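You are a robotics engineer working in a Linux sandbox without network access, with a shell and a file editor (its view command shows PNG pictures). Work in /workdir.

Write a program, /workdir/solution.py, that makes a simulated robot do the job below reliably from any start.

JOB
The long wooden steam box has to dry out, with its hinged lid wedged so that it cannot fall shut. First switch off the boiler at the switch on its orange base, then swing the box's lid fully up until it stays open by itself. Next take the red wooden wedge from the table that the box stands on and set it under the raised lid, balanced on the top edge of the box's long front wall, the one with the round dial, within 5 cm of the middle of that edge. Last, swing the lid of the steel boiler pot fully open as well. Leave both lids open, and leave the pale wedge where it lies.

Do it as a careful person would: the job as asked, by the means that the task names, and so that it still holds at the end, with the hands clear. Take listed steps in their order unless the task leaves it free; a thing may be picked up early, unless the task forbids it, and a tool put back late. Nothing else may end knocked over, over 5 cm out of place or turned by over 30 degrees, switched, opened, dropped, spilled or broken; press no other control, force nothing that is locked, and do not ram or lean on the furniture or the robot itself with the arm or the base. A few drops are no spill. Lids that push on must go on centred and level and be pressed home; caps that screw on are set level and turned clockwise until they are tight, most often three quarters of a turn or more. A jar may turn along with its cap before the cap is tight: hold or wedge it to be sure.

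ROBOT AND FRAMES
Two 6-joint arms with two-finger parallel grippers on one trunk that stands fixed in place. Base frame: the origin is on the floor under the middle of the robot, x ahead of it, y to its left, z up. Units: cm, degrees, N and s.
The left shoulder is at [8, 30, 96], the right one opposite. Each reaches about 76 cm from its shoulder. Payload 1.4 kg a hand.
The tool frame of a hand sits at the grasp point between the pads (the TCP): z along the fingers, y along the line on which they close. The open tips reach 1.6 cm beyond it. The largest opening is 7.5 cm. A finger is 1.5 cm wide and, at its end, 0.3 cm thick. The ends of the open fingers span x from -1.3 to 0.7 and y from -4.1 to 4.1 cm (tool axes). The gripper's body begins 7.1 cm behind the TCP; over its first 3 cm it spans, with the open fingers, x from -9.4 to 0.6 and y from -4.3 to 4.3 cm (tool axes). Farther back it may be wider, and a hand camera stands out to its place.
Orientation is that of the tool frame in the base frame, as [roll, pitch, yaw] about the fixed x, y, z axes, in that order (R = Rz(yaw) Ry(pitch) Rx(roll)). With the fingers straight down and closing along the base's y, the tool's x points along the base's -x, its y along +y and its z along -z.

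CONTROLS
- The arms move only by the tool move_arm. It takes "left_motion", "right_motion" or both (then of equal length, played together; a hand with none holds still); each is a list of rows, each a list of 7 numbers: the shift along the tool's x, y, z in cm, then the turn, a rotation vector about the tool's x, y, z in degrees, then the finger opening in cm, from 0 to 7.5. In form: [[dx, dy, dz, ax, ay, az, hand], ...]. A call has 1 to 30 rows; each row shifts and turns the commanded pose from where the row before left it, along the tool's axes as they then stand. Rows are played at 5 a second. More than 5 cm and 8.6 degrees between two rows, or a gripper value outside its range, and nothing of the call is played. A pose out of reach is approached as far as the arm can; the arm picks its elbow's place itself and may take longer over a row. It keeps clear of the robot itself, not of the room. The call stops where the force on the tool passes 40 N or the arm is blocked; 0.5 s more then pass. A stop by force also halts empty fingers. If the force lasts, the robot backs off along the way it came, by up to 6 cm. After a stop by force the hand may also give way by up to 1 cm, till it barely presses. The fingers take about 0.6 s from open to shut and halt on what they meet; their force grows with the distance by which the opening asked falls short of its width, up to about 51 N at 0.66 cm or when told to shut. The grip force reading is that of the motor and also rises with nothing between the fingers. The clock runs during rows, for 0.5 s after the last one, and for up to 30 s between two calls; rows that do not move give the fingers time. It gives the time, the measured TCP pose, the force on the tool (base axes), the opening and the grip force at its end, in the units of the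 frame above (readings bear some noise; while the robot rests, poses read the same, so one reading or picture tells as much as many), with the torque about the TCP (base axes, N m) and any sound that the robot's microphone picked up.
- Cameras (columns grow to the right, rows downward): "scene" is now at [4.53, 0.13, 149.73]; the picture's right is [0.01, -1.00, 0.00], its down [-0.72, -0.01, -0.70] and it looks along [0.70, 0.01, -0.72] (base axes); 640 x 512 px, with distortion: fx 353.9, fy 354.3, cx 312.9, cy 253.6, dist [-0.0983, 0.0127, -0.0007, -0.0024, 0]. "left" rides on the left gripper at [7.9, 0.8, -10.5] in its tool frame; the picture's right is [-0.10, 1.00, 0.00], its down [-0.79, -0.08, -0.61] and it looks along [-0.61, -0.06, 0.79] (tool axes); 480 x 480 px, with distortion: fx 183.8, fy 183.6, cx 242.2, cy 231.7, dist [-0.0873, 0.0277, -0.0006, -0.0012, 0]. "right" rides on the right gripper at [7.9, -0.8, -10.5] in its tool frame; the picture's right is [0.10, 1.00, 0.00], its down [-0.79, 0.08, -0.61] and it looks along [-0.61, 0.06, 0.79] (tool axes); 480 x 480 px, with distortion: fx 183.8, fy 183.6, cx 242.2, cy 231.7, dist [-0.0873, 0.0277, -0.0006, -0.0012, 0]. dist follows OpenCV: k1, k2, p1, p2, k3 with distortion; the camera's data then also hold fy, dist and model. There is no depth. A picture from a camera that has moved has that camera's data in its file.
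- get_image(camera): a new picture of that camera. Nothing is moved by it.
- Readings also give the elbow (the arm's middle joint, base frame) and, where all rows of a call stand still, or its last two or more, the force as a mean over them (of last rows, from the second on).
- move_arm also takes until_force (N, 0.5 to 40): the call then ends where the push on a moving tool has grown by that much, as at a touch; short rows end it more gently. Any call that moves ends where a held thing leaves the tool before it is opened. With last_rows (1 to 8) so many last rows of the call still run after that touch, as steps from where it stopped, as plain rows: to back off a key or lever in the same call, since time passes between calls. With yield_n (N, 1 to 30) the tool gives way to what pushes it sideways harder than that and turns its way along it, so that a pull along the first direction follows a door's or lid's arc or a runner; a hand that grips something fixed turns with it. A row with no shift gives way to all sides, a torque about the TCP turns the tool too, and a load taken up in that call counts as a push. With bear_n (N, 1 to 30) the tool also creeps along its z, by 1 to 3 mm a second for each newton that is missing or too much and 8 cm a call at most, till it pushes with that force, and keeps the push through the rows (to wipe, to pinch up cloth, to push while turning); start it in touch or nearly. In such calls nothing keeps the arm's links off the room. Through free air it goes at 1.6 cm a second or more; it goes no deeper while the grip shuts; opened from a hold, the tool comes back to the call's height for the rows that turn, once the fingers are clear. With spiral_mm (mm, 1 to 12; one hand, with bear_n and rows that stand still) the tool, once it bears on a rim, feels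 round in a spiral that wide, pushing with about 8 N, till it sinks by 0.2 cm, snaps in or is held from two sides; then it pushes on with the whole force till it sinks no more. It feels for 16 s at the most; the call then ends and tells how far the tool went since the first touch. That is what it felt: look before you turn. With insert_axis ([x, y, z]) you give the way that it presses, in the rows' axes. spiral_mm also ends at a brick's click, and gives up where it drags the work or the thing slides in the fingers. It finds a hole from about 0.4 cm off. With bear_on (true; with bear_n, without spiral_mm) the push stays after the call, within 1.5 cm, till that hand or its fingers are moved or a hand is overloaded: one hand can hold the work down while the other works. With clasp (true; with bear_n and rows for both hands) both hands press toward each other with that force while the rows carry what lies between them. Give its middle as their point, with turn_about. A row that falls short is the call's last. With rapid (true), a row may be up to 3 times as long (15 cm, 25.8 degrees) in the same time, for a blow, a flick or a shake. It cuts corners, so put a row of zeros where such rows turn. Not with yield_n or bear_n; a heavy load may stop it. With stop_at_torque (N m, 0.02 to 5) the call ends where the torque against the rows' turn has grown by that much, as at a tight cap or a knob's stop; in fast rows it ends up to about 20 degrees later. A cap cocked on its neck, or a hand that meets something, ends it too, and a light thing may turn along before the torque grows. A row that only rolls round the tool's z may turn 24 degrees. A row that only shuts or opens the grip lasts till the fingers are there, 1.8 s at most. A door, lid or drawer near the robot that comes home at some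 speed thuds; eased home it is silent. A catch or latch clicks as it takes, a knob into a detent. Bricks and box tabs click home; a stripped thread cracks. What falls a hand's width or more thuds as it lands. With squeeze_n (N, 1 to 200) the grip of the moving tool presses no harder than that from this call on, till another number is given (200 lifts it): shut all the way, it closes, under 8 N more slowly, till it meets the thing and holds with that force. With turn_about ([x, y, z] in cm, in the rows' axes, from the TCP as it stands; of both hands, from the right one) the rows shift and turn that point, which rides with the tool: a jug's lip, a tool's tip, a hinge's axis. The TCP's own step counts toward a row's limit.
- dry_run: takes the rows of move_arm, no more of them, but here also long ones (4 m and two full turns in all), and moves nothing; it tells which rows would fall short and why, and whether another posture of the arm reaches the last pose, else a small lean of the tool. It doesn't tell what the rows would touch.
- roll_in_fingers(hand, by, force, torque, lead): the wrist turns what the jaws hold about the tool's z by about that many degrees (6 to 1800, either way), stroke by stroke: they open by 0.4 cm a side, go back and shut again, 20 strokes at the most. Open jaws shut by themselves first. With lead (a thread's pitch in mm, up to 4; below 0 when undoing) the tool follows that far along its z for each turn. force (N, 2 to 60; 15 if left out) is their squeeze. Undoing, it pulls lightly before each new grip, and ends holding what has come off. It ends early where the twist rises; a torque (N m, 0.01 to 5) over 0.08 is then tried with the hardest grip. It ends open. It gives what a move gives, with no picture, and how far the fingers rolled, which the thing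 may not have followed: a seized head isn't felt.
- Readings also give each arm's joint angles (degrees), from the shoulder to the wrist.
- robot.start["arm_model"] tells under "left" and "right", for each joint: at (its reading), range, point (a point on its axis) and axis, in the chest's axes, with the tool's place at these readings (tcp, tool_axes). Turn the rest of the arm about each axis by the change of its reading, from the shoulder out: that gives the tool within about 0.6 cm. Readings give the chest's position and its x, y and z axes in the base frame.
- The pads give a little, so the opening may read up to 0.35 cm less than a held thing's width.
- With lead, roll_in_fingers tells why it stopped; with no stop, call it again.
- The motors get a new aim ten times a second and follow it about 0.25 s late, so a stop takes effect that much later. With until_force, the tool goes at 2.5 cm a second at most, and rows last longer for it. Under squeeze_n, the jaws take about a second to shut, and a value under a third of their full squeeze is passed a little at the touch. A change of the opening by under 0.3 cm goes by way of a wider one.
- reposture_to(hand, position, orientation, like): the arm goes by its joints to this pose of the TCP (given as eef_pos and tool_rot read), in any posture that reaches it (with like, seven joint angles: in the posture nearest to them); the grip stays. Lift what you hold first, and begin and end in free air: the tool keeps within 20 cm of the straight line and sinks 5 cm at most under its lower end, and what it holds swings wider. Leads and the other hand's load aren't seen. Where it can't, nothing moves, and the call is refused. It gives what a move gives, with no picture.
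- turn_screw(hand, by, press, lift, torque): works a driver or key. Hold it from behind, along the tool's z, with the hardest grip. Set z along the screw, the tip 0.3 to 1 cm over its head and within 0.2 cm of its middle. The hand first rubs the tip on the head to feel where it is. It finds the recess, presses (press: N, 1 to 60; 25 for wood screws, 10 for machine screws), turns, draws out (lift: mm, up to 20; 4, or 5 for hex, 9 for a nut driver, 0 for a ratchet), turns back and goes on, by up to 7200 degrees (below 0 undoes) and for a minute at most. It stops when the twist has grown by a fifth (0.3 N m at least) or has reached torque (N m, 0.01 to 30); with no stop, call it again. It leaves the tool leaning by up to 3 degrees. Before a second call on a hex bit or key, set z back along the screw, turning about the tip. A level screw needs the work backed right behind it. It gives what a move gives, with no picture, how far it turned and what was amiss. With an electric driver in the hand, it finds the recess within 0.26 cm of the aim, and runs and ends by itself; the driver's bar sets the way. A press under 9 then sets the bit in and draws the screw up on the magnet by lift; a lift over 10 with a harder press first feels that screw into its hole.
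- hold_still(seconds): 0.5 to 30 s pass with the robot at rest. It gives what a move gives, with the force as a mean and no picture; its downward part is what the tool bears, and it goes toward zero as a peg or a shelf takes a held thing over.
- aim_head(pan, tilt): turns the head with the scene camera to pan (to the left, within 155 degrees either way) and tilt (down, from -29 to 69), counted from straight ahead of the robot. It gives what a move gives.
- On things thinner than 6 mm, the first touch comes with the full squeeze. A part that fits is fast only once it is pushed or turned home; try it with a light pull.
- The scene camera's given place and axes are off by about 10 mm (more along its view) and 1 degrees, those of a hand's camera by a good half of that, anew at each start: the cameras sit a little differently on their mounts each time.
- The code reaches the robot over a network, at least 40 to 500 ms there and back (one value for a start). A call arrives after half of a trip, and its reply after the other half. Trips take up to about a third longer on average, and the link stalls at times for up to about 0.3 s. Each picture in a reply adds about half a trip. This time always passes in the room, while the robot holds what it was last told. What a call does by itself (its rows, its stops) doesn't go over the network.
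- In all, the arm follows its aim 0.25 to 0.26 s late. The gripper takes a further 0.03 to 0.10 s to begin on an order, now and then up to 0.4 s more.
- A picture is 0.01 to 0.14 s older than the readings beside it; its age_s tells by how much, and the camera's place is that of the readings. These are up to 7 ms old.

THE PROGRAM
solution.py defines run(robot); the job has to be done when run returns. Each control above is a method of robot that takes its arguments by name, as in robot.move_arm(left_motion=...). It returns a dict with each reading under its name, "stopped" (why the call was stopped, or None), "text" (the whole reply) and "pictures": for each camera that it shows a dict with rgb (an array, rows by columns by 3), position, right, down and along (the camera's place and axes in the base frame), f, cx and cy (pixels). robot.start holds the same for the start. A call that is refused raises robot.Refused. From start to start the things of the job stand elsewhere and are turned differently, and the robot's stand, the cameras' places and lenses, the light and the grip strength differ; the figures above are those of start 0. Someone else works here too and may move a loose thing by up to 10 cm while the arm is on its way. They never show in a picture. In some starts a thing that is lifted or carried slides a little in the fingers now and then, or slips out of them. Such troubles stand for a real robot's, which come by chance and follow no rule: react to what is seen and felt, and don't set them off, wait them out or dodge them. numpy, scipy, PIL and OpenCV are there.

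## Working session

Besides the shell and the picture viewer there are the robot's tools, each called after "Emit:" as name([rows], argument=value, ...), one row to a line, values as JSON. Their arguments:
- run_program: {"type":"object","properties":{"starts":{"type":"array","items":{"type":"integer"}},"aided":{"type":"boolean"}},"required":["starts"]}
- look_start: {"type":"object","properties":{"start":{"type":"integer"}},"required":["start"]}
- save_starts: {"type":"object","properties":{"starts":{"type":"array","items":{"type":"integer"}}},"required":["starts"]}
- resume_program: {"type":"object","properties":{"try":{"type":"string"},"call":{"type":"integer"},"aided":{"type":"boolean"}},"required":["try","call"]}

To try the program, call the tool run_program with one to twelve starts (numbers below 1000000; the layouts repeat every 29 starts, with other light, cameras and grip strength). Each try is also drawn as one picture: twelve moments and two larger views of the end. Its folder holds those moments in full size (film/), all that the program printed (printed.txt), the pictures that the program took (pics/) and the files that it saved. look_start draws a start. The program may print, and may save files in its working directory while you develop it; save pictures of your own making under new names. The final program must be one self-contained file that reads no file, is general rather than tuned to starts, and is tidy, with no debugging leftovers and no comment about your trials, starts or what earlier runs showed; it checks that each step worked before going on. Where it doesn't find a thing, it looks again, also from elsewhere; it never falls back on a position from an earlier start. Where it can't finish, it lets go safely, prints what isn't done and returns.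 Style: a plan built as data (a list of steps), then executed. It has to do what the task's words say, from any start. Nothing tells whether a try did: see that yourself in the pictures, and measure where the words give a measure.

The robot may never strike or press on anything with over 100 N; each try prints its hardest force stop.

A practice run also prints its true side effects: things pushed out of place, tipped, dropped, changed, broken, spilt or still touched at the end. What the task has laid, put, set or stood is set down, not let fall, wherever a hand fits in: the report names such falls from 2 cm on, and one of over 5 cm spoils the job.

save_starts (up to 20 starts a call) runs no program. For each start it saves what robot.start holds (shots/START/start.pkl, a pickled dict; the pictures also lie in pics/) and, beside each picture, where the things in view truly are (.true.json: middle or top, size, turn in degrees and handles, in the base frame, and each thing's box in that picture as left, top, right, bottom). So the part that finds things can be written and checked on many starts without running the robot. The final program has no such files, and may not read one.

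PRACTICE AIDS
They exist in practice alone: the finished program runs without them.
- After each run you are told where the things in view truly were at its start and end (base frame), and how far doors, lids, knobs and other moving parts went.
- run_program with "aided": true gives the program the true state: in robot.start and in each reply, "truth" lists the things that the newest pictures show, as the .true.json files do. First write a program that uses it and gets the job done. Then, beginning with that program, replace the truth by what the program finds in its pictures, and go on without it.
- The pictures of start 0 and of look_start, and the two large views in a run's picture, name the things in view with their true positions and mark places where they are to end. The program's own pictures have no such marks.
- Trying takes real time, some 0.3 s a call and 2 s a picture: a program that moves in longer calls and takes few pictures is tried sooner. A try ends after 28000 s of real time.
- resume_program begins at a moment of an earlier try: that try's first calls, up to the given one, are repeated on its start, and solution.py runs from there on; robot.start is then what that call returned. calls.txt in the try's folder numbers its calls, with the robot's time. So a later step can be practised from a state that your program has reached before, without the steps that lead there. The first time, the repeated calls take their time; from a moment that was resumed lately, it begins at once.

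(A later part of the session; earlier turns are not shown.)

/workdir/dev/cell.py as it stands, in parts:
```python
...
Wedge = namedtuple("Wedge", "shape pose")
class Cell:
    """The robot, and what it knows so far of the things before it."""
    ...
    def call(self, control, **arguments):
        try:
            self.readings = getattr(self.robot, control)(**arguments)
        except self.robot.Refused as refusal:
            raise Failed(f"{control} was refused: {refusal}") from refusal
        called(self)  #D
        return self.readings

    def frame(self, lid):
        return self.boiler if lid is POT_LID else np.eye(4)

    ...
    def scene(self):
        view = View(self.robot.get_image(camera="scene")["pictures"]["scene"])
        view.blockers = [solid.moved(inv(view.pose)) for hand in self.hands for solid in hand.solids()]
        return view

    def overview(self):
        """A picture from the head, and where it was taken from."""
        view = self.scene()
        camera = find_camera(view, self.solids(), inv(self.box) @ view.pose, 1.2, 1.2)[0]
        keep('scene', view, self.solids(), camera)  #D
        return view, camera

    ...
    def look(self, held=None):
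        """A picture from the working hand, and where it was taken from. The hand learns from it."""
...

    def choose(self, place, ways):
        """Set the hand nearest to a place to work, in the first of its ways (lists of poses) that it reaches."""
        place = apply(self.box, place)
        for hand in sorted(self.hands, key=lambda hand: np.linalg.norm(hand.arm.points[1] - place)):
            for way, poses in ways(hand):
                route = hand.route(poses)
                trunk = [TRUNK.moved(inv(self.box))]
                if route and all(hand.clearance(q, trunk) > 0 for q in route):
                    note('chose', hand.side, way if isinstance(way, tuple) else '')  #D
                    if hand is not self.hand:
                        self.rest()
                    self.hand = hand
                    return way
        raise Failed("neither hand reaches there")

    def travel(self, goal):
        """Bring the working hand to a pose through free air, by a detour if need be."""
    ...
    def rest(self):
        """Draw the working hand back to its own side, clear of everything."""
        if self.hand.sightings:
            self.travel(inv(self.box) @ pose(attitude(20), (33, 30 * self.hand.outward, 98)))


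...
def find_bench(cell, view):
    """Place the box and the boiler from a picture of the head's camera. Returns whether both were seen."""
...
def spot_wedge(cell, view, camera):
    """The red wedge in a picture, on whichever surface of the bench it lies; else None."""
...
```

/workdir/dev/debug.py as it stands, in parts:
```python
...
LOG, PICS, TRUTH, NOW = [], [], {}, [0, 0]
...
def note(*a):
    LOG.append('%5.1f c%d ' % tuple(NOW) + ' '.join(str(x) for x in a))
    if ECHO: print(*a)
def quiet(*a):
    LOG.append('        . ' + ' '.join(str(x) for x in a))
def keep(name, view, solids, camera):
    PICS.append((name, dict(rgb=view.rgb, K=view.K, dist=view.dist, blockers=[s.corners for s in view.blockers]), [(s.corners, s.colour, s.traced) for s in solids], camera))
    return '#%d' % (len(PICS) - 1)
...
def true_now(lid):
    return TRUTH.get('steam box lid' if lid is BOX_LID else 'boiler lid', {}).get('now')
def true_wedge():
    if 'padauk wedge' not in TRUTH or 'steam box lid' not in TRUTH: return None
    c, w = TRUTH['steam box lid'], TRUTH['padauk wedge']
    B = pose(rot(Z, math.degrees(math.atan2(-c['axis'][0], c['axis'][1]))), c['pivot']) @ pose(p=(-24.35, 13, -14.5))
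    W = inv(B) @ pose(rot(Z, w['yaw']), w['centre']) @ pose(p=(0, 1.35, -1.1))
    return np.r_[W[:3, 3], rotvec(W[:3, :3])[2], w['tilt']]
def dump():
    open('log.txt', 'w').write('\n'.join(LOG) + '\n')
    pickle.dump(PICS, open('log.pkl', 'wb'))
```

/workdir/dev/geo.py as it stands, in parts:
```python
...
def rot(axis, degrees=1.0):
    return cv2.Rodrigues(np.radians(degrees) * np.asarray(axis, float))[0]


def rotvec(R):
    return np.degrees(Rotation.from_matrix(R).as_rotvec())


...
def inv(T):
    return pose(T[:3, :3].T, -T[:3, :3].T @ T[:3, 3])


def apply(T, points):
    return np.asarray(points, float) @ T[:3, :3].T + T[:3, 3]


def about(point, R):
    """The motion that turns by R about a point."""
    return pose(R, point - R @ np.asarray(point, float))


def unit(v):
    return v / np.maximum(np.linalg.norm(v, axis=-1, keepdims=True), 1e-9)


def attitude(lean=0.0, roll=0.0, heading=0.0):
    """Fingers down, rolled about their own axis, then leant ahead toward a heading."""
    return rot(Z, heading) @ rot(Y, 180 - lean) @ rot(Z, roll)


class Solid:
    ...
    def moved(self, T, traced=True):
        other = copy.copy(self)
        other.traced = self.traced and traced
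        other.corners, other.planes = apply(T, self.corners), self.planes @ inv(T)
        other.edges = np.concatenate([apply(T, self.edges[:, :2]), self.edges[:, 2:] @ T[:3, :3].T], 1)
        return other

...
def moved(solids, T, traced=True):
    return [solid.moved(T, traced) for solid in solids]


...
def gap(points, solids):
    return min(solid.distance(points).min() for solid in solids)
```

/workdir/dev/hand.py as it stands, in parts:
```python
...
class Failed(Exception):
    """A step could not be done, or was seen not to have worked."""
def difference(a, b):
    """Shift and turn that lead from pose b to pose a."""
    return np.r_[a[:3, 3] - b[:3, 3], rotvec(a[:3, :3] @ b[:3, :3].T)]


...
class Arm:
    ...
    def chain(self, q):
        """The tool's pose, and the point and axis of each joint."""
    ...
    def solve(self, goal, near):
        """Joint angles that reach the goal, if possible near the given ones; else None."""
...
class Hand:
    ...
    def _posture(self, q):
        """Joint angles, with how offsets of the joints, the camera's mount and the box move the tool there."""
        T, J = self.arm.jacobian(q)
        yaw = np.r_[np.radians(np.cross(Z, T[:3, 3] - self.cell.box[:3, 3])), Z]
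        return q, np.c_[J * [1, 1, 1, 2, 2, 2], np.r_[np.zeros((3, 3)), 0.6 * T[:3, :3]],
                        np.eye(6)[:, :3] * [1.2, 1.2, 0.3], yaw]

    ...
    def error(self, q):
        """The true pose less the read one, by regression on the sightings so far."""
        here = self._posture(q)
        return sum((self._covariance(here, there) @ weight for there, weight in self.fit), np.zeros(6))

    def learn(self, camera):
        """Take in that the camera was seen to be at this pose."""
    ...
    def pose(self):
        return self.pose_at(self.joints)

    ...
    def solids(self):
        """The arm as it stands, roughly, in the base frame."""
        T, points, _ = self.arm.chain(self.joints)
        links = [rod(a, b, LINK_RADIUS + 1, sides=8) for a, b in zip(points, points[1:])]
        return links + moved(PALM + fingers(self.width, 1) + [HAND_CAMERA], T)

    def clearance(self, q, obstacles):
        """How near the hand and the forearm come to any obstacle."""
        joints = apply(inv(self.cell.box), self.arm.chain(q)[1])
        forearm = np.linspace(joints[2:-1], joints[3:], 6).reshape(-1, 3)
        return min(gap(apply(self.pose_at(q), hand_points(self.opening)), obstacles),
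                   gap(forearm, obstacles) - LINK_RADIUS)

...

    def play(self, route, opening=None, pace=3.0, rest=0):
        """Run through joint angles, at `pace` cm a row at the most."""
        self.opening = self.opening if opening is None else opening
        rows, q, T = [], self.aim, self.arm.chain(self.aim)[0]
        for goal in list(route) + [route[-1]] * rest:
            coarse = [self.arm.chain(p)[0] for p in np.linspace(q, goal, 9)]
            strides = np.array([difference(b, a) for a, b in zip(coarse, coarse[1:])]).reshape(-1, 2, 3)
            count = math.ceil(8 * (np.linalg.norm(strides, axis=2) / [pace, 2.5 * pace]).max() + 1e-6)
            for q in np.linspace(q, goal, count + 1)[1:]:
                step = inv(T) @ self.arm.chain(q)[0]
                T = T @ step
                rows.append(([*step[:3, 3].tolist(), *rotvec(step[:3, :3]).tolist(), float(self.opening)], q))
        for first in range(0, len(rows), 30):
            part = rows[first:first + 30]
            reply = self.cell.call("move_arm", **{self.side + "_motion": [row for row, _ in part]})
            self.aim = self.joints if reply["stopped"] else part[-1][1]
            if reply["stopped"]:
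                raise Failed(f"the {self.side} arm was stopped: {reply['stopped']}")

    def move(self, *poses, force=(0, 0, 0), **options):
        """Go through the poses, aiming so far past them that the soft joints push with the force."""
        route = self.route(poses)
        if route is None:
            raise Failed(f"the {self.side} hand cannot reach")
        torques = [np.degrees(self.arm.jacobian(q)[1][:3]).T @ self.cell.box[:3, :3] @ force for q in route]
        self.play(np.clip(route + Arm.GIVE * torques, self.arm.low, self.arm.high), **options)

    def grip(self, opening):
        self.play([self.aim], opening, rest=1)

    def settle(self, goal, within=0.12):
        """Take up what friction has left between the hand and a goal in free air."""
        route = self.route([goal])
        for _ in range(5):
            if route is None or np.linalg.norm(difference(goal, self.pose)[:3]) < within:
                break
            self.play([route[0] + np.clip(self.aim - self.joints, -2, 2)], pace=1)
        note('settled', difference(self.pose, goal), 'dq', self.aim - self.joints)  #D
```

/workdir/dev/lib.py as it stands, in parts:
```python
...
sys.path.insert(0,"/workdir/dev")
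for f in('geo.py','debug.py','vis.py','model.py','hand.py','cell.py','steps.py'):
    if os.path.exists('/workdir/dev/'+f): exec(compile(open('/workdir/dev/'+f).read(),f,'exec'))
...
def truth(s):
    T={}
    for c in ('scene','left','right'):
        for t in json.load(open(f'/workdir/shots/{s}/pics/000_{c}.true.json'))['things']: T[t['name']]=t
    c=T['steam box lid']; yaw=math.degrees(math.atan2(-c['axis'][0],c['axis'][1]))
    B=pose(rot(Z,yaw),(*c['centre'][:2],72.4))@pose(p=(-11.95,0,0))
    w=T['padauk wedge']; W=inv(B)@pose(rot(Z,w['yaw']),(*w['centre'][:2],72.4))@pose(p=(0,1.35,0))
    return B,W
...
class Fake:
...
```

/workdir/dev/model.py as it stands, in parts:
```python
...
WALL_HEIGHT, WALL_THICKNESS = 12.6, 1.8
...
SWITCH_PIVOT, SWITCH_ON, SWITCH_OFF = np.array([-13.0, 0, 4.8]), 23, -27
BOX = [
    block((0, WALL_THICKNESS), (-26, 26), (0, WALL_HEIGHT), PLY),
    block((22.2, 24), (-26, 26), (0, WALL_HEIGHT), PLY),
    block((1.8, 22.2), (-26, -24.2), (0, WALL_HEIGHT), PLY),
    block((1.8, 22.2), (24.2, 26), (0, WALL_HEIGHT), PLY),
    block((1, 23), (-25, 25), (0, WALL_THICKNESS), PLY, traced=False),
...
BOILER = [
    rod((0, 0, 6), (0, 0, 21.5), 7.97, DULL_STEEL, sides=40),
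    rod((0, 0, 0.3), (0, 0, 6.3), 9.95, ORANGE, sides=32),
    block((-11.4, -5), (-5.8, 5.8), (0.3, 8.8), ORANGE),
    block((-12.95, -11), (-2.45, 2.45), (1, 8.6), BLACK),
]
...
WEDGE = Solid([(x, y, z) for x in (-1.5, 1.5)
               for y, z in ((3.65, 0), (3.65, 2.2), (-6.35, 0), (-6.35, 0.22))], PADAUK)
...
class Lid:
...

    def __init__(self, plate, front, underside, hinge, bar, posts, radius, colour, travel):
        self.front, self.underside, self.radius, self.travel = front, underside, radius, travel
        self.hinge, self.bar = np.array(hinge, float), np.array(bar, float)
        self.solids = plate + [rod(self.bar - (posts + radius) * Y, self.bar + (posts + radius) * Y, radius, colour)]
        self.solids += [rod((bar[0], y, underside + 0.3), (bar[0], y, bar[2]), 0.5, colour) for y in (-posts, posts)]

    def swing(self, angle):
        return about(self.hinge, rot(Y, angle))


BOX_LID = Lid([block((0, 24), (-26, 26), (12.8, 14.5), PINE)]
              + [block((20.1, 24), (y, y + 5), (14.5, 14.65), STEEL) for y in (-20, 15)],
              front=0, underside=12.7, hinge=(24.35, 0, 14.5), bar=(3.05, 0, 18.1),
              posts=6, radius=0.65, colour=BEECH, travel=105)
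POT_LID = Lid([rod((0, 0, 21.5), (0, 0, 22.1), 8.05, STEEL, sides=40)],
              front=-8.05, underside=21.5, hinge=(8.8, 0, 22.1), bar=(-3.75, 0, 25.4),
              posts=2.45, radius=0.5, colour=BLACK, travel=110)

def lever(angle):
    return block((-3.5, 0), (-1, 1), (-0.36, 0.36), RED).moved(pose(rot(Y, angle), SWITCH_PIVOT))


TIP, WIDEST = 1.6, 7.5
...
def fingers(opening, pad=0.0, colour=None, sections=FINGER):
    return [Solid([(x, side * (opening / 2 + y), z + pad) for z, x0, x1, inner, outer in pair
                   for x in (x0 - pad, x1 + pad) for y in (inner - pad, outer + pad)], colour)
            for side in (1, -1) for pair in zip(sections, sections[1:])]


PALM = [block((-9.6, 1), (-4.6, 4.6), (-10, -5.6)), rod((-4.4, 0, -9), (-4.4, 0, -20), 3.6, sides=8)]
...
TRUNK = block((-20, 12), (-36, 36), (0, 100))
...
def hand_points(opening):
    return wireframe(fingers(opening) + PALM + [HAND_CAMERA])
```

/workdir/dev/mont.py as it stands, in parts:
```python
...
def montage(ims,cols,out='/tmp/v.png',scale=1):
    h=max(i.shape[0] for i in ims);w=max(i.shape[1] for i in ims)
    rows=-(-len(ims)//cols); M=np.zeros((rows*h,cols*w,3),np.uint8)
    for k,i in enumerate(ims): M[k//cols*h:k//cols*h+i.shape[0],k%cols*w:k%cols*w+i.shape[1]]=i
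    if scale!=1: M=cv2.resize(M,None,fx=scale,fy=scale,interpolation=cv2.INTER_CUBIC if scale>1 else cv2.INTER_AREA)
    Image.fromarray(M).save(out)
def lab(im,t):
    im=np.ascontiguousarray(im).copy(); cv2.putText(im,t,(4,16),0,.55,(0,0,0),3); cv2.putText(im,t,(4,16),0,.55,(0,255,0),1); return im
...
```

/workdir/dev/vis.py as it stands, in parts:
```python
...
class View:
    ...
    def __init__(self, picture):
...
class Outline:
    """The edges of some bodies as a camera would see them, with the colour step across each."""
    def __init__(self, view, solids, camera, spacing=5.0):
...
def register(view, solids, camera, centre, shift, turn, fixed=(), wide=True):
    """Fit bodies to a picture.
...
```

```bash
cd /workdir/dev && sed -i 's/\[1.2, 1.2, 0.3\], yaw/[1.5, 1.5, 0.3], yaw/' hand.py && cat > /tmp/a.py <<'E'
exec(open('/workdir/dev/lib.py').read())
for k in map(int,sys.argv[1:]):
    c=Cell(Fake(k)); B,W=truth(k); t=time.time(); 
    v=c.scene(); ok=find_bench(c,v); t1=time.time()
    for h in c.hands:
        c.hand=h; LOG.clear()
        try: c.look()
        except Failed as e: print(e)
        print(k,*[l[9:] for l in LOG],'vs read',difference(B@h.pose,h.arm.chain(h.joints)[0]))
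E
export OMP_NUM_THREADS=1 OPENBLAS_NUM_THREADS=1; python3 /tmp/a.py $(seq 0 14) > /tmp/o1 2>&1 & python3 /tmp/a.py $(seq 15 28) >/tmp/o2 2>&1; wait; cat /tmp/o1 /tmp/o2 | sed -E 's/ +/ /g; s/(calib [a-z]+ [0-9.]+) \[[^]]*\]/\1/; s/([0-9]\.[0-9])[0-9]( |\])/\1\2/3g'
```

```text
0 calib left 0.57 look #0 [0.75] [ 0.8 0.6 0.0 0.6 -3.3 -0.6] vs read [-0.1 0.1 0.0 0.6 -3.2 -0.3]
0 calib right 0.61 look #1 [0.74] [ 0.7 0.3 -0.1 -1.8 -3.2 -1.1] boiler 0.6 [ 11.8 -40.9] [0.0] vs read [ 0.0 -0.1 -0.1 -1.7 -3.1 -0.9]
1 calib left 0.79 look #2 [0.76] [ 1.0 -0.8 0.1 1.7 0.1 -0.3] vs read [-0.0 0.0 0.0 1.7 0.0 -0.4]
1 calib right 0.44 look #3 [0.68] [ 1.2 -0.9 -0.0 0.8 -3.5 1.0] boiler 0.7 [ 11.8 -41.0] [-0.0] vs read [ 0.0 -0.0 -0.0 0.8 -3.5 0.9 ]
2 calib left 0.6 look #4 [0.74] [-0.54 -1.3 0.0 0.5 -4.4 0.3] vs read [-0. -0.0 0.0 0.5 -4.3 0.4]
2 calib right 0.7 look #5 [0.7] [-0.68 -1.36 0.2 -0.4 1.6 -1.2] boiler 0.6 [ 11.9 -41.0] [0.1] vs read [-0.0 -0.0 0.2 -0.4 1.6 -1.1]
3 calib left 0.48 look #6 [0.75] [-0.2 -0.8 0.2 2.9 -1.2 -0.5] vs read [-0.1 0.1 0.2 2.8 -1.2 -0.6]
3 calib right 0.69 look #7 [0.71] [-0.0 -1.0 -0. -1.6 3.0 2.8] boiler 0.6 [ 11.8 -41.0] [0.2] vs read [ 0. -0.0 -0.0 -1.6 2.9 2.6]
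4 calib left 0.68 look #8 [0.75] [ 0.0 1.6 0.1 -0.5 -0.7 1.7] vs read [-0. -0.0 0.1 -0.5 -0.7 1.3]
4 calib right 0.75 look #9 [0.68] [ 0.4 1.7 0.1 0.7 -0.8 0.0] boiler 0.6 [ 11.8 -41.0] [-0.0] vs read [ 0.0 0.0 0.1 0.7 -0.8 -0.3]
5 calib left 0.71 look #10 [0.74] [ 0.6 0.5 0.0 -1.4 1.8 2.7] vs read [-0.1 0.1 0.0 -1.4 1.8 2.6]
5 calib right 0.72 look #11 [0.71] [ 0.6 0.3 0.2 -0.5 3.8 -1.9 ] boiler 0.7 [ 11.9 -41.0] [0.2] vs read [-0.1 -0.0 0.2 -0.4 3.7 -1.8]
6 calib left 0.6 look #12 [0.69] [ 0.38 1.6 0.0 -0.8 0.7 -4.9] vs read [-0.0 0.0 0.0 -0.7 0.7 -5.4]
6 calib right 0.77 look #13 [0.73] [ 0.9 1.6 0.0 -0.5 -1.1 -1.6 ] boiler 0.6 [ 11.8 -41.0] [-0.] vs read [-0.0 0.0 0.0 -0.5 -1.1 -2.1]
7 calib left 0.7 look #14 [0.73] [ 0.33 -0.5 0.0 -1.3 -3.9 -0.6] vs read [-0.0 0.1 0.0 -1.3 -3.9 -1.2]
7 calib right 0.8 look #15 [0.74] [ 0.92 -0.7 -0.0 -1.0 -3.4 2.6] boiler 0.6 [ 11.8 -41.0] [0.1] vs read [ 0.0 -0.0 -0.0 -0.9 -3.3 2.0]
8 calib left 0.57 look #16 [0.77] [ 2.2 -0.1 0.1 -0.8 0.5 1.6] vs read [-0.1 0.0 0.1 -0.8 0.5 1.7]
8 calib right 0.67 look #17 [0.7] [ 2.04 -0.3 0.1 -3.4 -2.8 -1.8] boiler 0.6 [ 11.9 -41.0] [0.1] vs read [-0.1 -0.1 0.1 -3.3 -2.8 -1.6]
9 calib left 0.66 look #18 [0.73] [ 1. -0.6 0.1 3.1 -0.4 -4.0] vs read [-0.1 0.1 0.1 3.0 -0.4 -3.9]
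9 calib right 0.63 look #19 [0.68] [ 1.0 -0.8 -0.0 0.1 -3. 3.1] boiler 0.6 [ 11.8 -41.1] [-0.2] vs read [-0.0 -0.1 -0.0 0.1 -2.9 3.1]
10 calib left 0.66 look #20 [0.75] [-0.9 1.0 0.1 -0.4 3.1 -3.0] vs read [-0.1 0.0 0.1 -0.3 3.0 -2.7]
10 calib right 0.46 look #21 [0.72] [-1.0 0.9 -0.4 1.2 -1.2 -4.3] boiler 0.6 [ 11.9 -40.9] [0.3] vs read [-0.0 -0.0 -0.4 1.2 -1.2 -4.0]
11 calib left 0.68 look #22 [0.72] [-1.1 0.9 0.0 1.5 -2.1 -2.7] vs read [-0.0 0.0 0.0 1.5 -2.1 -2.7]
11 calib right 0.67 look #23 [0.67] [-1.0 0.8 0.3 2.8 0.0 -2.5] boiler 0.6 [ 11.9 -41.0] [-0.2] vs read [ 0.0 -0.0 0.3 2.7 0.0 -2.5]
12 calib left 0.55 look #24 [0.72] [-2.6 0.3 0.1 -0.2 2.4 -1.7] vs read [-0.0 0.0 0.1 -0.2 2.4 -1.3]
12 calib right 0.55 look #25 [0.7] [-2.96 0.3 0.1 0.3 1.3 -0.3] boiler 0.6 [ 11.9 -40.9] [-0.1] vs read [-0.0 0.1 0.1 0.3 1.3 0. ]
13 calib left 0.62 look #26 [0.72] [-0.5 0.1 0.1 0.8 2.1 -3.4] vs read [-0.1 0.1 0.1 0.8 2.1 -3.7]
13 calib right 0.72 look #27 [0.69] [-0.1 0.0 0. -1.5 0.7 -0.0] boiler 0.6 [ 11.8 -41. ] [0.1] vs read [-0.0 0.0 0. -1.5 0.7 -0.3]
14 calib left 0.68 look #28 [0.74] [ 0.2 2.2 0.2 0.5 2.1 -2.6] vs read [-0.1 0.0 0.2 0.5 2.1 -3.2]
14 calib right 0.67 look #29 [0.71] [ 1.0 2.1 0.2 -2.6 1.7 -3.6] boiler 0.6 [ 11.8 -41. ] [0.0] vs read [-0.0 0.0 0.2 -2.6 1.7 -4.2]
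15 calib left 0.63 look #0 [0.73] [-0.6 2.6 0.2 -2.5 1.7 1.1] vs read [-0.0 0.0 0.2 -2.4 1.6 1.2]
15 calib right 0.75 look #1 [0.71] [-0.5 2.4 0.0 1.0 -1.0 -2.1] boiler 0.6 [ 11.8 -40.9] [0.2] vs read [ 0.0 -0.0 0.0 1.0 -1.0 -2.0]
16 calib left 0.63 look #2 [0.73] [ 1.2 1.9 0.1 -3.1 -1.5 -0.0] vs read [-0.0 0.1 0.1 -3.0 -1.5 -0.2]
16 calib right 0.78 look #3 [0.66] [1.4 1.7 0.1 3.3 0.5 0.1] boiler 0.6 [ 11.8 -41.0] [-0.1] vs read [ 0.0 -0.0 0.1 3.2 0.4 0.0]
17 calib left 0.61 look #4 [0.7] [ 0.7 -0.76 0.0 0.5 -0.7 -2.5] vs read [-0. -0.0 0.0 0.5 -0.7 -1.4]
17 calib right 0.68 look #5 [0.75] [-0.4 -0.7 0.2 2.4 1.9 -6.2] boiler 0.7 [ 11.8 -41.0] [0.1] vs read [-0.0 0.0 0.2 2.3 1.8 -5.1]
18 calib left 0.66 look #6 [0.66] [ 1.9 -1.5 0.1 -2.3 0.4 1.0] vs read [-0.0 -0.2 0.1 -1.9 -1.3 1.5]
18 calib right 0.93 look #7 [0.72] [ 1.7 -0.5 1.3 -1.4 0.6 -2.0] boiler 0.6 [ 11.7 -40.9] [-0.2] vs read [-0.3 0.3 1.3 -1.4 -0.6 -1.5]
19 calib left 0.6 look #8 [0.75] [-0.38 0.3 0.1 2.3 0.7 -2.2] vs read [-0.0 0.1 0.1 2.3 0.6 -1.8]
19 calib right 0.67 look #9 [0.69] [-0.8 0.3 0.0 4.2 2.0 2.2 ] boiler 0.6 [ 11.9 -41.0] [-0.1] vs read [-0.0 0.1 0.0 4.1 1.9 2.6]
20 calib left 0.54 look #10 [0.76] [-0.4 0.0 0.1 2.3 -3.0 0.5] vs read [-0.1 0.1 0.1 2.3 -3. 0.6]
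20 calib right 0.68 look #11 [0.72] [-0.5 -0.1 0.0 -1.4 0.9 1.2] boiler 0.7 [ 11.8 -40.9] [0.1] vs read [-0.1 -0.0 0. -1.4 0.9 1.3]
21 calib left 0.55 look #12 [0.73] [-2.1 1.4 0.2 1.9 -2.4 -0.2] vs read [-0.0 0.0 0.2 1.9 -2.3 -0.7]
21 calib right 0.8 look #13 [0.7] [-1.5 1.33 -0.12 1.2 -1.2 0.6] boiler 0.6 [ 11.8 -40.9] [0.2] vs read [ 0.0 -0.0 -0.1 1.2 -1.2 0.1]
22 calib left 0.54 look #14 [0.73] [ 0.7 0.3 0.1 0.1 -0.1 -1.4] vs read [-0.0 0.0 0.1 0.1 -0.1 -0.2]
22 calib right 0.66 look #15 [0.69] [-0.4 0.3 0.0 -1.6 2.1 -3.8] boiler 0.7 [ 11.9 -40.9] [0.0] vs read [-0. 0.1 0.0 -1.5 2.1 -2.6]
23 calib left 0.56 look #16 [0.7] [-1.36 0.7 0.0 -0.1 1.8 -1.0] vs read [-0.0 -0.0 0.0 -0.1 1.7 -2.0]
23 calib right 0.73 look #17 [0.74] [-0.2 0.7 0.0 1.6 -1.7 -1.2] boiler 0.6 [ 11.8 -41.0] [0.2] vs read [ 0.0 -0.0 0.0 1.5 -1.6 -2.2]
24 calib left 0.66 look #18 [0.71] [-0.8 0.3 0.0 -0.6 1.8 -2.9] vs read [-0.0 0.0 0.0 -0.6 1.7 -3.4]
24 calib right 0.68 look #19 [0.74] [-0.2 0.3 0.0 -0.9 -2.0 -0.6] boiler 0.7 [ 11.8 -40.9] [0.2] vs read [ 0.0 0. 0.0 -0.9 -2.0 -1.1]
25 calib left 0.57 look #20 [0.72] [ 0.2 2.7 0.0 -1.0 -0.7 -0.2] vs read [-0.1 -0.0 0.0 -1.0 -0.7 -1.1]
25 calib right 0.74 look #21 [0.72] [1.2 2.7 0.1 0.5 1.7 1.5] boiler 0.6 [ 11.9 -41.0] [-0.0] vs read [-0.0 0.0 0.1 0.5 1.6 0.6]
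26 calib left 0.72 look #22 [0.66] [ 3.6 -2.5 -0.0 0.1 0.8 -5.9] vs read [-0.0 0.1 -0.0 0.0 0.7 -4.7]
26 calib right 0.46 look #23 [0.72] [ 2.4 -2.6 0.0 -0.3 -3.2 -0.2 ] boiler 0.6 [ 11.9 -40.9] [0.4] vs read [ 0. 0.0 0.0 -0.4 -3.2 0.9]
27 calib left 0.67 look #24 [0.72] [ 0.2 1.2 0.0 -0.2 0.0 1.2 ] vs read [-0.0 0.1 0.0 -0.2 0.0 0.9]
27 calib right 0.62 look #25 [0.73] [ 0.6 1.1 -0.0 2.9 -0.6 -2.1 ] boiler 0.6 [ 11.8 -41.0] [-0.1] vs read [ 0.0 -0.0 -0.0 2.9 -0.6 -2.3]
28 calib left 0.6 look #26 [0.74] [ 1.64 0.7 0.2 -1.7 -0.3 -0.7 ] vs read [-0.1 0.1 0.2 -1.6 -0.3 -0.8]
28 calib right 0.77 look #27 [0.73] [ 1.9 0.5 0.0 -0.1 0.0 -0.4] boiler 0.6 [ 11.8 -41.0] [0.0] vs read [ 0. -0.0 0.0 -0.1 0.0 -0.5]
```

```bash
cd /workdir/dev && cat > steps.py <<'E'


# ---------------------------------------------------------------- the bench


def survey(cell):
    """Find the bench, if need be with the hands drawn back and the head turned."""
    for turn in (None, 0, 35, -70, 105, -140):
        if turn == 0:
            for hand in cell.hands:
                hand.play([hand.arm.solve(pose(attitude(20), (27, 42 * hand.outward, 98)), hand.aim)])
        if turn is not None:
            cell.call("aim_head", pan=float(np.clip(cell.readings["head pan, tilt"][0] + turn, -120, 120)), tilt=50)
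        if find_bench(cell, cell.scene()):
            break
    else:
        raise Failed("the steam box and its boiler are nowhere in view")
    hand = cell.hand = cell.nearest_hands(np.zeros(3))[0]
    camera = cell.look()[1]
    cell.box = pose(p=-hand.error(hand.joints)[:3]) @ cell.box
    hand.learn(camera)


def bench_is_known(cell):
    return bool(cell.hand.sightings)


# --------------------------------------------------------------- the switch


def switch_ways(cell, hand):
    for heading, lean in itertools.product((0, -20, 20), (45, 30)):
        poses = [cell.boiler @ pose(attitude(lean, 0, heading), SWITCH_PIVOT + (x, 0, z)) @ pose(p=(-0.6, 0, -TIP))
                 for x, z in ((-7, 7), (-2.6, 3.4), (-2.6, -0.9))]
        yield poses, poses


def switch_off(cell):
    """Press the lever down with the tips of the shut fingers, a little harder each time, till it clicks."""
    clear, above, pressed = cell.choose(apply(cell.boiler, SWITCH_PIVOT), switch_ways)
    hand = cell.hand
    cell.travel(clear)
    cell.look()
    try:
        hand.move(above, opening=0.6, pace=1.5, rest=1)
        cell.look()
        hand.settle(above, 0.2)
        for force in (1, 3, 6, 9):
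            hand.move(pressed, force=-force * Z, pace=0.6)
            note('press', force, difference(hand.pose, pressed), TRUTH.get('steam boiler switch', {}).get('now'))  #D
            if "click" in str(cell.readings.get("heard")):
                break
    finally:
        hand.move(above, clear, pace=1.5)
        hand.grip(WIDEST)


def switch_is_off(cell):
    view, camera = cell.look()
    backdrop = moved(BOILER, np.eye(4), False)
    scores = {angle: Outline(view, [lever(angle)] + backdrop, inv(cell.boiler) @ camera, 2).score(2.25)
              for angle in (SWITCH_ON, SWITCH_OFF)}
    note('switch', scores)  #D
    cell.switch = max(scores, key=scores.get)
    return cell.switch == SWITCH_OFF


# ----------------------------------------------------------------- the lids

Station = namedtuple("Station", "angle pose opening way load")
HOOK_DEPTH, HANDOVER = 1.9, 22


def lid_stations(frame, lid, roll, last_lean):
    """Where the hand has to be, and how it pushes, at angle after angle of a lid.

    At first the upper finger lifts the bar from below. At the handover the jaws narrow, so that the
    lower finger takes the lid's edge; that finger's tip then pushes the underside up to the stop.
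    """
    def lean_at(angle):
        return np.interp(angle, (8, HANDOVER, 80), (lid.lean, lid.lean + 6, last_lean))

    edge = np.array([lid.front, 0, lid.underside])
    under = HOOK_DEPTH + (lid.bar - edge) @ attitude(lean_at(HANDOVER) + HANDOVER)[:, 2]
    narrow = lid.bar[2] - lid.underside - lid.radius - 0.8

    def station(angle, hooked):
        ahead, up = attitude(lean_at(angle))[:, 2], -attitude(lean_at(angle))[:, 0]
        slant = lean_at(angle) + angle - 90
        opening = WIDEST if hooked or slant > 28 else narrow
        if hooked:
            touch, along, across = lid.bar, TIP - HOOK_DEPTH, opening / 2 + 0.55 + lid.radius
        elif slant < 0:
            touch, along, across = edge, TIP - under, -opening / 2
        else:
            touch, along, across = edge + under * X, TIP, -opening / 2
        touch = apply(lid.swing(angle), touch)
        lever_arm = np.cross(Y, touch - lid.hinge)
        way = unit(unit(lever_arm) + 0.5 * hooked * up)
        place = pose(attitude(lean_at(angle), roll), touch - along * ahead - across * up) @ pose(p=0.4 * X)
        return Station(angle, frame @ place, opening, frame[:3, :3] @ way, lid.torque(angle) / (way @ lever_arm))

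    return ([station(angle, True) for angle in np.linspace(0, HANDOVER, 5)]
            + [station(angle, False) for angle in np.linspace(HANDOVER, lid.travel, 18)])


def lid_ways(lid, cell, hand):
    for roll, last_lean in itertools.product((90, -90), (85, 95, 75, 105)):
        stations = lid_stations(cell.frame(lid), lid, roll * hand.outward, last_lean)
        entry = [pose(p=-0.5 * Z) @ stations[0].pose @ pose(p=-back * Z) for back in (8, 3.5, 0)]
        yield (entry, stations), entry + [station.pose for station in stations]


def follow(hand, stations, passed):
    """Lead a lid through stations, with no more force than it needs to keep up."""
    extra = 0.0
    for station in stations:
        passed.append(station)
        for _ in range(8):
            force = max(station.load + extra, 0)
            if force > 24:
                raise Failed("the lid does not give")
            hand.move(station.pose, force=force * station.way, opening=station.opening, pace=0.9)
            lag = difference(station.pose, hand.pose)[:3] @ station.way
            note('lid %.0f' % station.angle, true_now(BOX_LID), true_now(POT_LID), 'F %.1f lag %.1f' % (force, lag), difference(hand.pose, station.pose).round(1), hand.width, hand.cell.readings[hand.side + '_ft_force'])  #D
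            extra = force - station.load + 0.7 * float(np.clip(lag, -2, 3))
            if lag < 1.2:
                break


def open_lid(cell, lid):
    (clear, before, hooked), stations = cell.choose(apply(cell.frame(lid), lid.bar), functools.partial(lid_ways, lid))
    hand, last = cell.hand, stations[-1]
    if cell.angles[lid] > 45:
        stations = [station for station in stations if station.angle > cell.angles[lid] - 12]
        cell.travel(pose(p=-4 * stations[0].way) @ stations[0].pose)
    else:
        cell.travel(clear)
        cell.look()
        hand.move(before, pace=1.5)
        cell.look()
        hand.settle(before, 0.2)
        hand.move(hooked, pace=0.8)
        cell.look()
        hand.settle(hooked, 0.2)
    passed = []
    try:
        follow(hand, stations, passed)
    except Failed:
        follow(hand, passed[::-1], [])
        if passed[0].angle == 0:
            hand.move(hooked, clear, pace=1)
        raise
    hand.move(pose(p=0.5 * last.way) @ last.pose, force=5 * last.way, pace=0.5, rest=1)
    note('home', true_now(lid), difference(hand.pose, last.pose))  #D
    hand.move(pose(p=-8 * last.way) @ last.pose, pace=1.5)
    cell.angles[lid] = lid.travel
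    cell.travel(clear)


def lid_is_open(cell, lid):
    """Measure the lid's angle in a picture from the hand."""
    view, camera = cell.look()
    camera = inv(cell.frame(lid)) @ camera
    backdrop = moved(BOILER if lid is POT_LID else BOX, np.eye(4), False)
    angles = np.arange(lid.travel, -1, -2.5)
    scores = [Outline(view, moved(lid.solids, lid.swing(angle)) + backdrop, camera, 3).score() for angle in angles]
    cell.angles[lid] = angles[np.argmax(scores)]
    note('lid angle', cell.angles[lid], true_now(lid), (np.array(scores) * 100).astype(int))  #D
    return cell.angles[lid] >= lid.travel - 5


# ---------------------------------------------------------------- the wedge

WALL_MIDDLE = np.array([WALL_THICKNESS / 2, 0, WALL_HEIGHT])
Grasp = namedtuple("Grasp", "hold opening")


def raised(T, height):
    return pose(p=height * Z) @ T


def find_wedge(cell):
    """Look for the red wedge from where the hand is, then from the head, then from along the bench."""
    cell.wedge = spot_wedge(cell, *cell.look()) or spot_wedge(cell, *cell.overview())
    for place in ((-6, 16, 22), (-6, -10, 22), (3, 0, 24)):
        if cell.wedge is None:
            outlook = pose(attitude(20, 90 * cell.hand.outward), place)
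            if cell.hand.route([outlook]):
                cell.travel(outlook)
                cell.wedge = spot_wedge(cell, *cell.look()) or spot_wedge(cell, *cell.overview())
    if cell.wedge is None:
        raise Failed("the red wedge is nowhere on the bench")


def wedge_ways(cell, hand):
    """Grasps across the wedge: the roomiest first, and among those the most upright."""
    shape, lying = cell.wedge
    obstacles = [solid for solid in cell.solids() if solid.corners[:, 2].max() > lying[2, 3] + 1]
    width = np.ptp(shape.corners[:, 0])
    grasps = []
    for roll, tilt, lean, spare in itertools.product((90, -90), (0, 12, -12), range(-28, 29, 4), (2.0, 1.2)):
        hold = pose(rot(X, tilt) @ attitude(lean, roll))
        tips = apply(hold, [(x, y * (width + spare) / 2, TIP) for x in (-0.6, 0.6) for y in (-1, 1)])
        hold[:3, 3] = -tips[:, 0].mean(), 0.6 + abs(lean) / 16 - tips[:, 1].mean(), 0.3 - tips[:, 2].min()
        room = gap(apply(lying @ hold, hand_points(width + spare)), obstacles)
        merit = min(room, 0.8) + 0.3 * spare - 0.012 * abs(lean) - 0.03 * abs(tilt) + 0.05 * (roll > 0)
        if room > -0.2:
            grasps.append((merit, Grasp(hold, width + spare)))
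    for _, grasp in sorted(grasps, key=lambda entry: -entry[0]):
        ends = lying @ grasp.hold, on_wall(lying) @ grasp.hold
        yield grasp, [raised(ends[0], 7), ends[0], raised(ends[1], 4), ends[1]]


def on_wall(lying):
    """The wedge's pose on the middle of the wall, with the thick end to the side where it now is."""
    return pose(rot(Z, 0 if lying[1, 1] > 0 else 180), WALL_MIDDLE)


def take_wedge(cell):
    """Come down on the wedge in stages, each with a new look, and start over if it has moved."""
    for _ in range(4):
        find_wedge(cell)
        grasp = cell.choose(cell.wedge.pose[:3, 3], wedge_ways)
        hand = cell.hand
        hand.grip(grasp.opening)
        cell.travel(cell.wedge.pose @ grasp.hold @ pose(p=-7 * Z))
        if not wedge_stayed(cell, 2.0):
            continue
        grasp = cell.choose(cell.wedge.pose[:3, 3], wedge_ways)
        above = raised(cell.wedge.pose @ grasp.hold, cell.wedge.shape.corners[:, 2].max() + 0.4)
        hand.move(above, opening=grasp.opening, pace=1.2)
        if wedge_stayed(cell, 0.8):
            break
        hand.move(above @ pose(p=-5 * Z))
    else:
        raise Failed("the wedge does not stay where it was seen")
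    goal = cell.wedge.pose @ grasp.hold
    note('grasp', goal[:3, 3], goal[:3, 2], grasp.opening)  #D
    hand.settle(raised(goal, above[2, 3] - goal[2, 3]))
    hand.slide(goal)
    hand.settle(goal)
    if not wedge_stayed(cell, 1.5):
        raise Failed("the wedge is no longer between the fingers")
    hand.grip(np.ptp(cell.wedge.shape.corners[:, 0]))
    hand.grip(0)
    note('gripped', hand.width, true_wedge())  #D
    if hand.width < 0.7:
        raise Failed("the fingers shut on nothing")


def wedge_stayed(cell, within):
    before, cell.wedge = cell.wedge, spot_wedge(cell, *cell.look())
    return cell.wedge is not None and np.linalg.norm(difference(cell.wedge.pose, before.pose)[:3]) < within


def wedge_in_hand(cell, held):
    """See how the wedge now sits in the fingers, given how it sat; both as poses in the tool's frame."""
    hand, shape = cell.hand, cell.wedge.shape
    if hand.width < 0.7:
        raise Failed("the wedge slipped out of the fingers")
    view, camera = cell.look(Wedge(shape, held))
    tool = camera @ inv(hand.mount)
    motion, score = register(view, [shape.moved(held)], hand.mount, TIP / 2 * Z, (0.7, 0.3, 0.4), (5, 8, 2),
                             moved(cell.solids(), inv(tool)))
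    note('in hand', keep('held', view, [shape.moved(motion @ held)] + moved(cell.solids(), inv(tool), False), hand.mount), round(score, 2), difference(motion @ held, held), 'at', (tool @ motion @ held)[:3, 3], rotvec((tool @ motion @ held)[:3, :3]), 'true', true_wedge(), hand.width)  #D
    return motion @ held if score > 0.35 else held


def set_wedge(cell):
    take_wedge(cell)
    hand, target = cell.hand, on_wall(cell.wedge.pose)
    taken = hand.pose
    held = inv(taken) @ cell.wedge.pose
    held[1, 3] = 0
    try:
        lifted = taken @ pose(p=-3 * Z)
        over = raised(target @ inv(held), 3)
        hand.move(lifted, raised(lifted, over[2, 3] - lifted[2, 3]), over, pace=1.5)
        for height in (1.5, 0.6):
            held = wedge_in_hand(cell, held)
            goal = raised(placing(hand, held, target), height)
            hand.slide(goal)
            hand.settle(goal)
        held = wedge_in_hand(cell, held)
        hand.slide(raised(placing(hand, held, target), -0.6), pace=0.3)
        note('down', difference(hand.pose @ held, target), true_wedge())  #D
    except Failed:
        if hand.width > 0.7:
            hand.move(raised(taken, hand.pose[2, 3] - taken[2, 3]), taken, pace=1)
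        raise
    hand.grip(hand.width + 0.7)
    hand.grip(hand.width + 2)
    note('released', true_wedge())  #D
    hand.slide(hand.pose @ pose(p=-4 * Z))
    cell.wedge = Wedge(cell.wedge.shape, target)


def placing(hand, held, target):
    """The hand's pose that brings the held wedge to the target, as level as the arm can."""
    turn = difference(target, hand.pose @ held)[3:]
    for share in (1, 0.7, 0.4, 0):
        goal = pose(rot(turn * (share, share, 1)) @ hand.pose[:3, :3])
        goal[:3, 3] = target[:3, 3] - (goal @ held)[:3, 3]
        if hand.route([goal, raised(goal, 2)]):
            return goal
    raise Failed("the wedge cannot be brought to the wall as it is held")


def wedge_is_set(cell):
    cell.wedge = spot_wedge(cell, *cell.look()) or spot_wedge(cell, *cell.overview())
    return cell.wedge is not None and np.all(np.abs(cell.wedge.pose[:3, 3] - WALL_MIDDLE) < (0.7, 3, 0.5))


# ----------------------------------------------------------------- the plan

Step = namedtuple("Step", "name act check arguments", defaults=[()])
PLAN = [
    Step("find the steam box and the boiler", survey, bench_is_known),
    Step("switch off the boiler", switch_off, switch_is_off),
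    Step("swing the box's lid fully up", open_lid, lid_is_open, (BOX_LID,)),
    Step("set the red wedge on the box's front wall", set_wedge, wedge_is_set),
    Step("swing the pot's lid fully open", open_lid, lid_is_open, (POT_LID,)),
]
ATTEMPTS = 4


def let_go(cell):
    """Open the working hand and back it out along its fingers."""
    hand = cell.hand
    try:
        if hand.opening < 4:
            hand.grip(4.2)
        hand.move(hand.pose @ pose(p=-5 * Z), pace=1.5)
    except Failed as failure:
        print(f"Backing off: {failure}.")


def perform(cell, step):
    for _ in range(ATTEMPTS):
        note('==', step.name)  #D
        try:
            step.act(cell, *step.arguments)
            if step.check(cell, *step.arguments):
                return True
            print(f"Trying to {step.name}: the check shows that it did not work.")
        except Failed as failure:
            print(f"Trying to {step.name}: {failure}.")
            note('FAILED', failure)  #D
            let_go(cell)
    return False


def run(robot):
    cell = Cell(robot)
    done = list(itertools.takewhile(lambda step: perform(cell, step), PLAN))
    try:
        cell.rest()
    except Failed as failure:
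        print(f"Drawing back: {failure}.")
    for step in PLAN[len(done):]:
        print(f"Not done: {step.name}.")
E
cat > tail.py <<'E'

_run = run
def run(robot):
    try: _run(robot)
    finally: dump()
E
cat > build.sh <<'E'
#!/bin/bash
# build.sh -> dev build with logs; build.sh final -> clean build
cd /workdir/dev
if [ "$1" = final ]; then cat head.py geo.py vis.py model.py hand.py cell.py steps.py | grep -v '#D$' > ../solution.py
else cat head.py geo.py debug.py vis.py model.py hand.py cell.py steps.py tail.py $1 > ../solution.py; fi
wc -l ../solution.py
E
chmod +x build.sh; touch head.py
python3 - <<'E'
import os
os.chdir('/workdir/dev')
def sub(f,a,b):
    s=open(f).read(); assert s.count(a)==1,(f,a,s.count(a)); open(f,'w').write(s.replace(a,b))
sub('cell.py','''    def choose(self, place, ways):
        """Set the hand nearest to a place to work, in the first of its ways (lists of poses) that it reaches."""
        place = apply(self.box, place)
        for hand in sorted(self.hands, key=lambda hand: np.linalg.norm(hand.arm.points[1] - place)):
            for way, poses in ways(hand):
                route = hand.route(poses)
                trunk = [TRUNK.moved(inv(self.box))]
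                if route and all(hand.clearance(q, trunk) > 0 for q in route):
                    note('chose', hand.side, way if isinstance(way, tuple) else '')  #D
                    if hand is not self.hand:
                        self.rest()
                    self.hand = hand
                    return way
''','''    def nearest_hands(self, place):
        return sorted(self.hands, key=lambda hand: np.linalg.norm(hand.arm.points[1] - apply(self.box, place)))

    def choose(self, place, ways):
        """Set a hand to work at a place. `ways` yields (way, its poses); the first within reach is returned."""
        trunk = [TRUNK.moved(inv(self.box))]
        for hand in self.nearest_hands(place):
            n = 0  #D
            for way, poses in ways(self, hand):
                n += 1  #D
                route = hand.route(poses)
                if route and all(hand.clearance(q, trunk) > 0 for q in route):
                    note('chose', hand.side, n, np.min(route, 0).round(), np.max(route, 0).round())  #D
                    if hand is not self.hand:
                        self.rest()
                        self.hand = hand
                        self.look()
                    return way
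''')
sub('cell.py',"        if self.hand.sightings:\n            self.travel","        if np.abs(self.hand.aim - self.hand.arm.home).max() > 1:\n            self.travel")
sub('hand.py','''    def settle(self, goal, within=0.12):
        """Take up what friction has left between the hand and a goal in free air."""
        route = self.route([goal])
        for _ in range(5):
            if route is None or np.linalg.norm(difference(goal, self.pose)[:3]) < within:
                break
            self.play([route[0] + np.clip(self.aim - self.joints, -2, 2)], pace=1)
''','''    def slide(self, goal, pace=0.7):
        """A short move that allows for as much lag of the joints as they now have."""
        self.play([self.reach([goal])[0] + np.clip(self.aim - self.joints, -2, 2)], pace=pace)

    def settle(self, goal, within=0.12):
        """Take up what friction has left between the hand and a goal in free air."""
        for _ in range(5):
            quiet('settle', difference(self.pose, goal), 'dq', self.aim - self.joints, 'q', self.joints)  #D
            if np.linalg.norm(difference(goal, self.pose)[:3]) < within:
                break
            self.slide(goal)
''')
sub('hand.py','''        route = self.route(poses)
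        if route is None:
            raise Failed(f"the {self.side} hand cannot reach")
        torques''','''        route = self.reach(poses)
        torques''')
sub('hand.py','''    def play(self''','''    def reach(self, poses):
        route = self.route(poses)
        if route is None:
            raise Failed(f"the {self.side} hand cannot reach")
        return route

    def play(self''')
sub('hand.py','[1.5, 1.5, 0.3], yaw','[1.2, 1.2, 0.3], yaw')
sub('model.py','''    def __init__(self, plate, front, underside, hinge, bar, posts, radius, colour, travel):
        self.front, self.underside, self.radius, self.travel = front, underside, radius, travel
''','''    def __init__(self, plate, front, underside, hinge, bar, posts, radius, colour, travel, weight, friction, lean):
        self.front, self.underside, self.radius, self.travel = front, underside, radius, travel
        self.weight, self.friction = weight, friction  # as torques about the hinge, in N cm
        self.lean = lean                               # of a finger that slips under the bar
''')
sub('model.py','''        return about(self.hinge, rot(Y, angle))
''','''        return about(self.hinge, rot(Y, angle))

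    def torque(self, angle):
        return self.weight * math.cos(math.radians(angle)) + self.friction
''')
sub('model.py','travel=105)','travel=105, weight=150, friction=40, lean=50)')
sub('model.py','travel=110)','travel=110, weight=25, friction=8, lean=45)')
E
cat > sub.py <<'E'
import os
os.chdir('/workdir/dev')
def sub(f,a,b):
    s=open(f).read(); assert s.count(a)==1,(f,a,s.count(a)); open(f,'w').write(s.replace(a,b))
E
cat > /tmp/a.py <<'E'
exec(open('/workdir/dev/lib.py').read())
ims=[]
for lid,own in((BOX_LID,BOX),(POT_LID,BOILER)):
    st=lid_stations(np.eye(4),lid,90,85)
    for i in (0,2,4,5,7,8,9,10,11,13,16,22):
        s=st[i]; im=np.full((300,300,3),255,np.uint8); c=s.pose[:3,3]
        def draw(sol,col):
            for x in sol:
                p=((x.corners[:,[0,2]]-c[[0,2]])*[14,-14]+150).astype(np.int32); cv2.polylines(im,[cv2.convexHull(p)],True,col,1,cv2.LINE_AA)
        draw(own[:1],(0,0,0)); L=moved(lid.solids,lid.swing(s.angle)); draw([L[0],L[-3]],(200,100,0)); draw(moved(fingers(s.opening)+PALM,s.pose),(0,0,200))
        ims.append(lab(im,'%.0f F%.1f'%(s.angle,s.load)))
montage(ims,6)
ECHO=True
for k in (0,1,12,18,26,17):
    print('---',k)
    c=Cell(Fake(k)); c.box,W=truth(k); c.boiler=pose(p=(11.85,-41,0)); c.rest=c.look=lambda:0; c.wedge=Wedge(WEDGE,W)
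    for p,w in ((c.boiler[:3,3],switch_ways),(X,functools.partial(lid_ways,BOX_LID)),(W[:3,3],wedge_ways),(c.boiler[:3,3],functools.partial(lid_ways,POT_LID))):
        t=time.time()
        if w is wedge_ways: c.angles[BOX_LID]=105
        try: r=c.choose(p,w)
        except Failed as e: print(e)
        if w is wedge_ways: print('   ',r.hold[:3,2],r.hold[:3,0],r.hold[:3,3],r.opening,time.time()-t)
E
python3 /tmp/a.py
```

```text
--- 0
chose right 1 [ 12.   4. 133. -26.  99.   9.] [ 14.  27. 140.  -8. 100.  10.]
chose left 1 [ 16.   7.  32. -20. 106. -89.] [ 31.  61. 134.   2. 114. -69.]
chose left 1 [ -9.  31.  63.  24.  89. -99.] [ 19.  43. 108.  67.  93. -71.]
    [ 0.14  0.   -0.99] [-0.  1. -0.] [-0.22  1.1   2.23] 5.0 0.314516544342041
chose right 1 [ 12.   6.  68. -24. 101. -89.] [ 19.  43. 111.  20. 104. -77.]
--- 1
chose right 1 [ -8.  -8. 146. -33.  85.  -5.] [ -6.  20. 152.  -9.  85.  -5.]
chose left 1 [ 27.  13.  41. -19. 117. -87.] [ 51.  56. 124.   6. 126. -52.]
chose left 1 [  4.  21.  62.  16.  91. -86.] [ 33.  44. 123.  69.  94. -57.]
    [ 0.14  0.   -0.99] [-0.  1. -0.] [-0.22  1.1   2.23] 5.0 0.29828715324401855
chose right 1 [  1.  -9.  91. -29.  91. -90.] [  2.  29. 126.  18.  91. -89.]
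--- 12
chose right 1 [ 21.   8. 129. -23. 104.  15.] [ 24.  29. 136.  -6. 106.  17.]
chose left 1 [ 11.   2.  44. -22. 101. -89.] [ 23.  55. 140.  -4. 107. -75.]
chose left 1 [  3.  30.  69.  23.  90. -87.] [ 13.  40. 109.  65.  92. -77.]
    [ 0.14  0.   -0.99] [-0.  1. -0.] [-0.22  1.1   2.23] 5.0 0.31740427017211914
chose right 1 [ 17.  10.  62. -22. 106. -88.] [ 26.  47. 106.  22. 110. -71.]
--- 18
chose left 1 [ 24.  45.  75.  29. 131.  61.] [ 29.  54.  78.  45. 133.  68.]
chose left 1 [-34. -38. 104. -31. 101. -89.] [-11.  18. 166.   9. 115. -66.]
chose left 3 [-92.   4. 116.  21.  84.  44.] [-48.  34. 123.  51.  90.  87.]
    [ 0.14  0.   -0.99] [-0. -1. -0.] [-0.22  1.1   2.23] 5.0 0.29534053802490234
neither hand reaches there
--- 26
chose right 1 [-16.   5. 132. -26.  79. -12.] [-14.  28. 139.  -8.  80. -10.]
neither hand reaches there
chose left 1 [ 17.  25.  69.  -6.  98. -74.] [ 38.  43. 122.  47. 107. -55.]
    [ 0.47  0.   -0.88] [-0.  1. -0.] [-0.75  2.35  2.7 ] 4.2 0.3153388500213623
chose right 1 [ -7.   2.  73. -25.  85. -95.] [ -4.  41. 116.  18.  86. -90.]
--- 17
chose right 1 [  4.   3. 135. -28.  93.   3.] [  4.  26. 142. -10.  93.   3.]
chose left 2 [ 21.  13.  37. -37. 111. -92.] [ 39.  64. 126.  -2. 119. -63.]
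chose left 1 [ -7.  31.  52.  24.  89. -97.] [ 25.  49. 108.  72.  93. -65.]
    [ 0.14  0.   -0.99] [-0.  1. -0.] [-0.22  1.1   2.23] 5.0 0.2513730525970459
chose right 1 [  7.   3.  72. -25.  96. -89.] [ 10.  41. 115.  18.  98. -83.]
```

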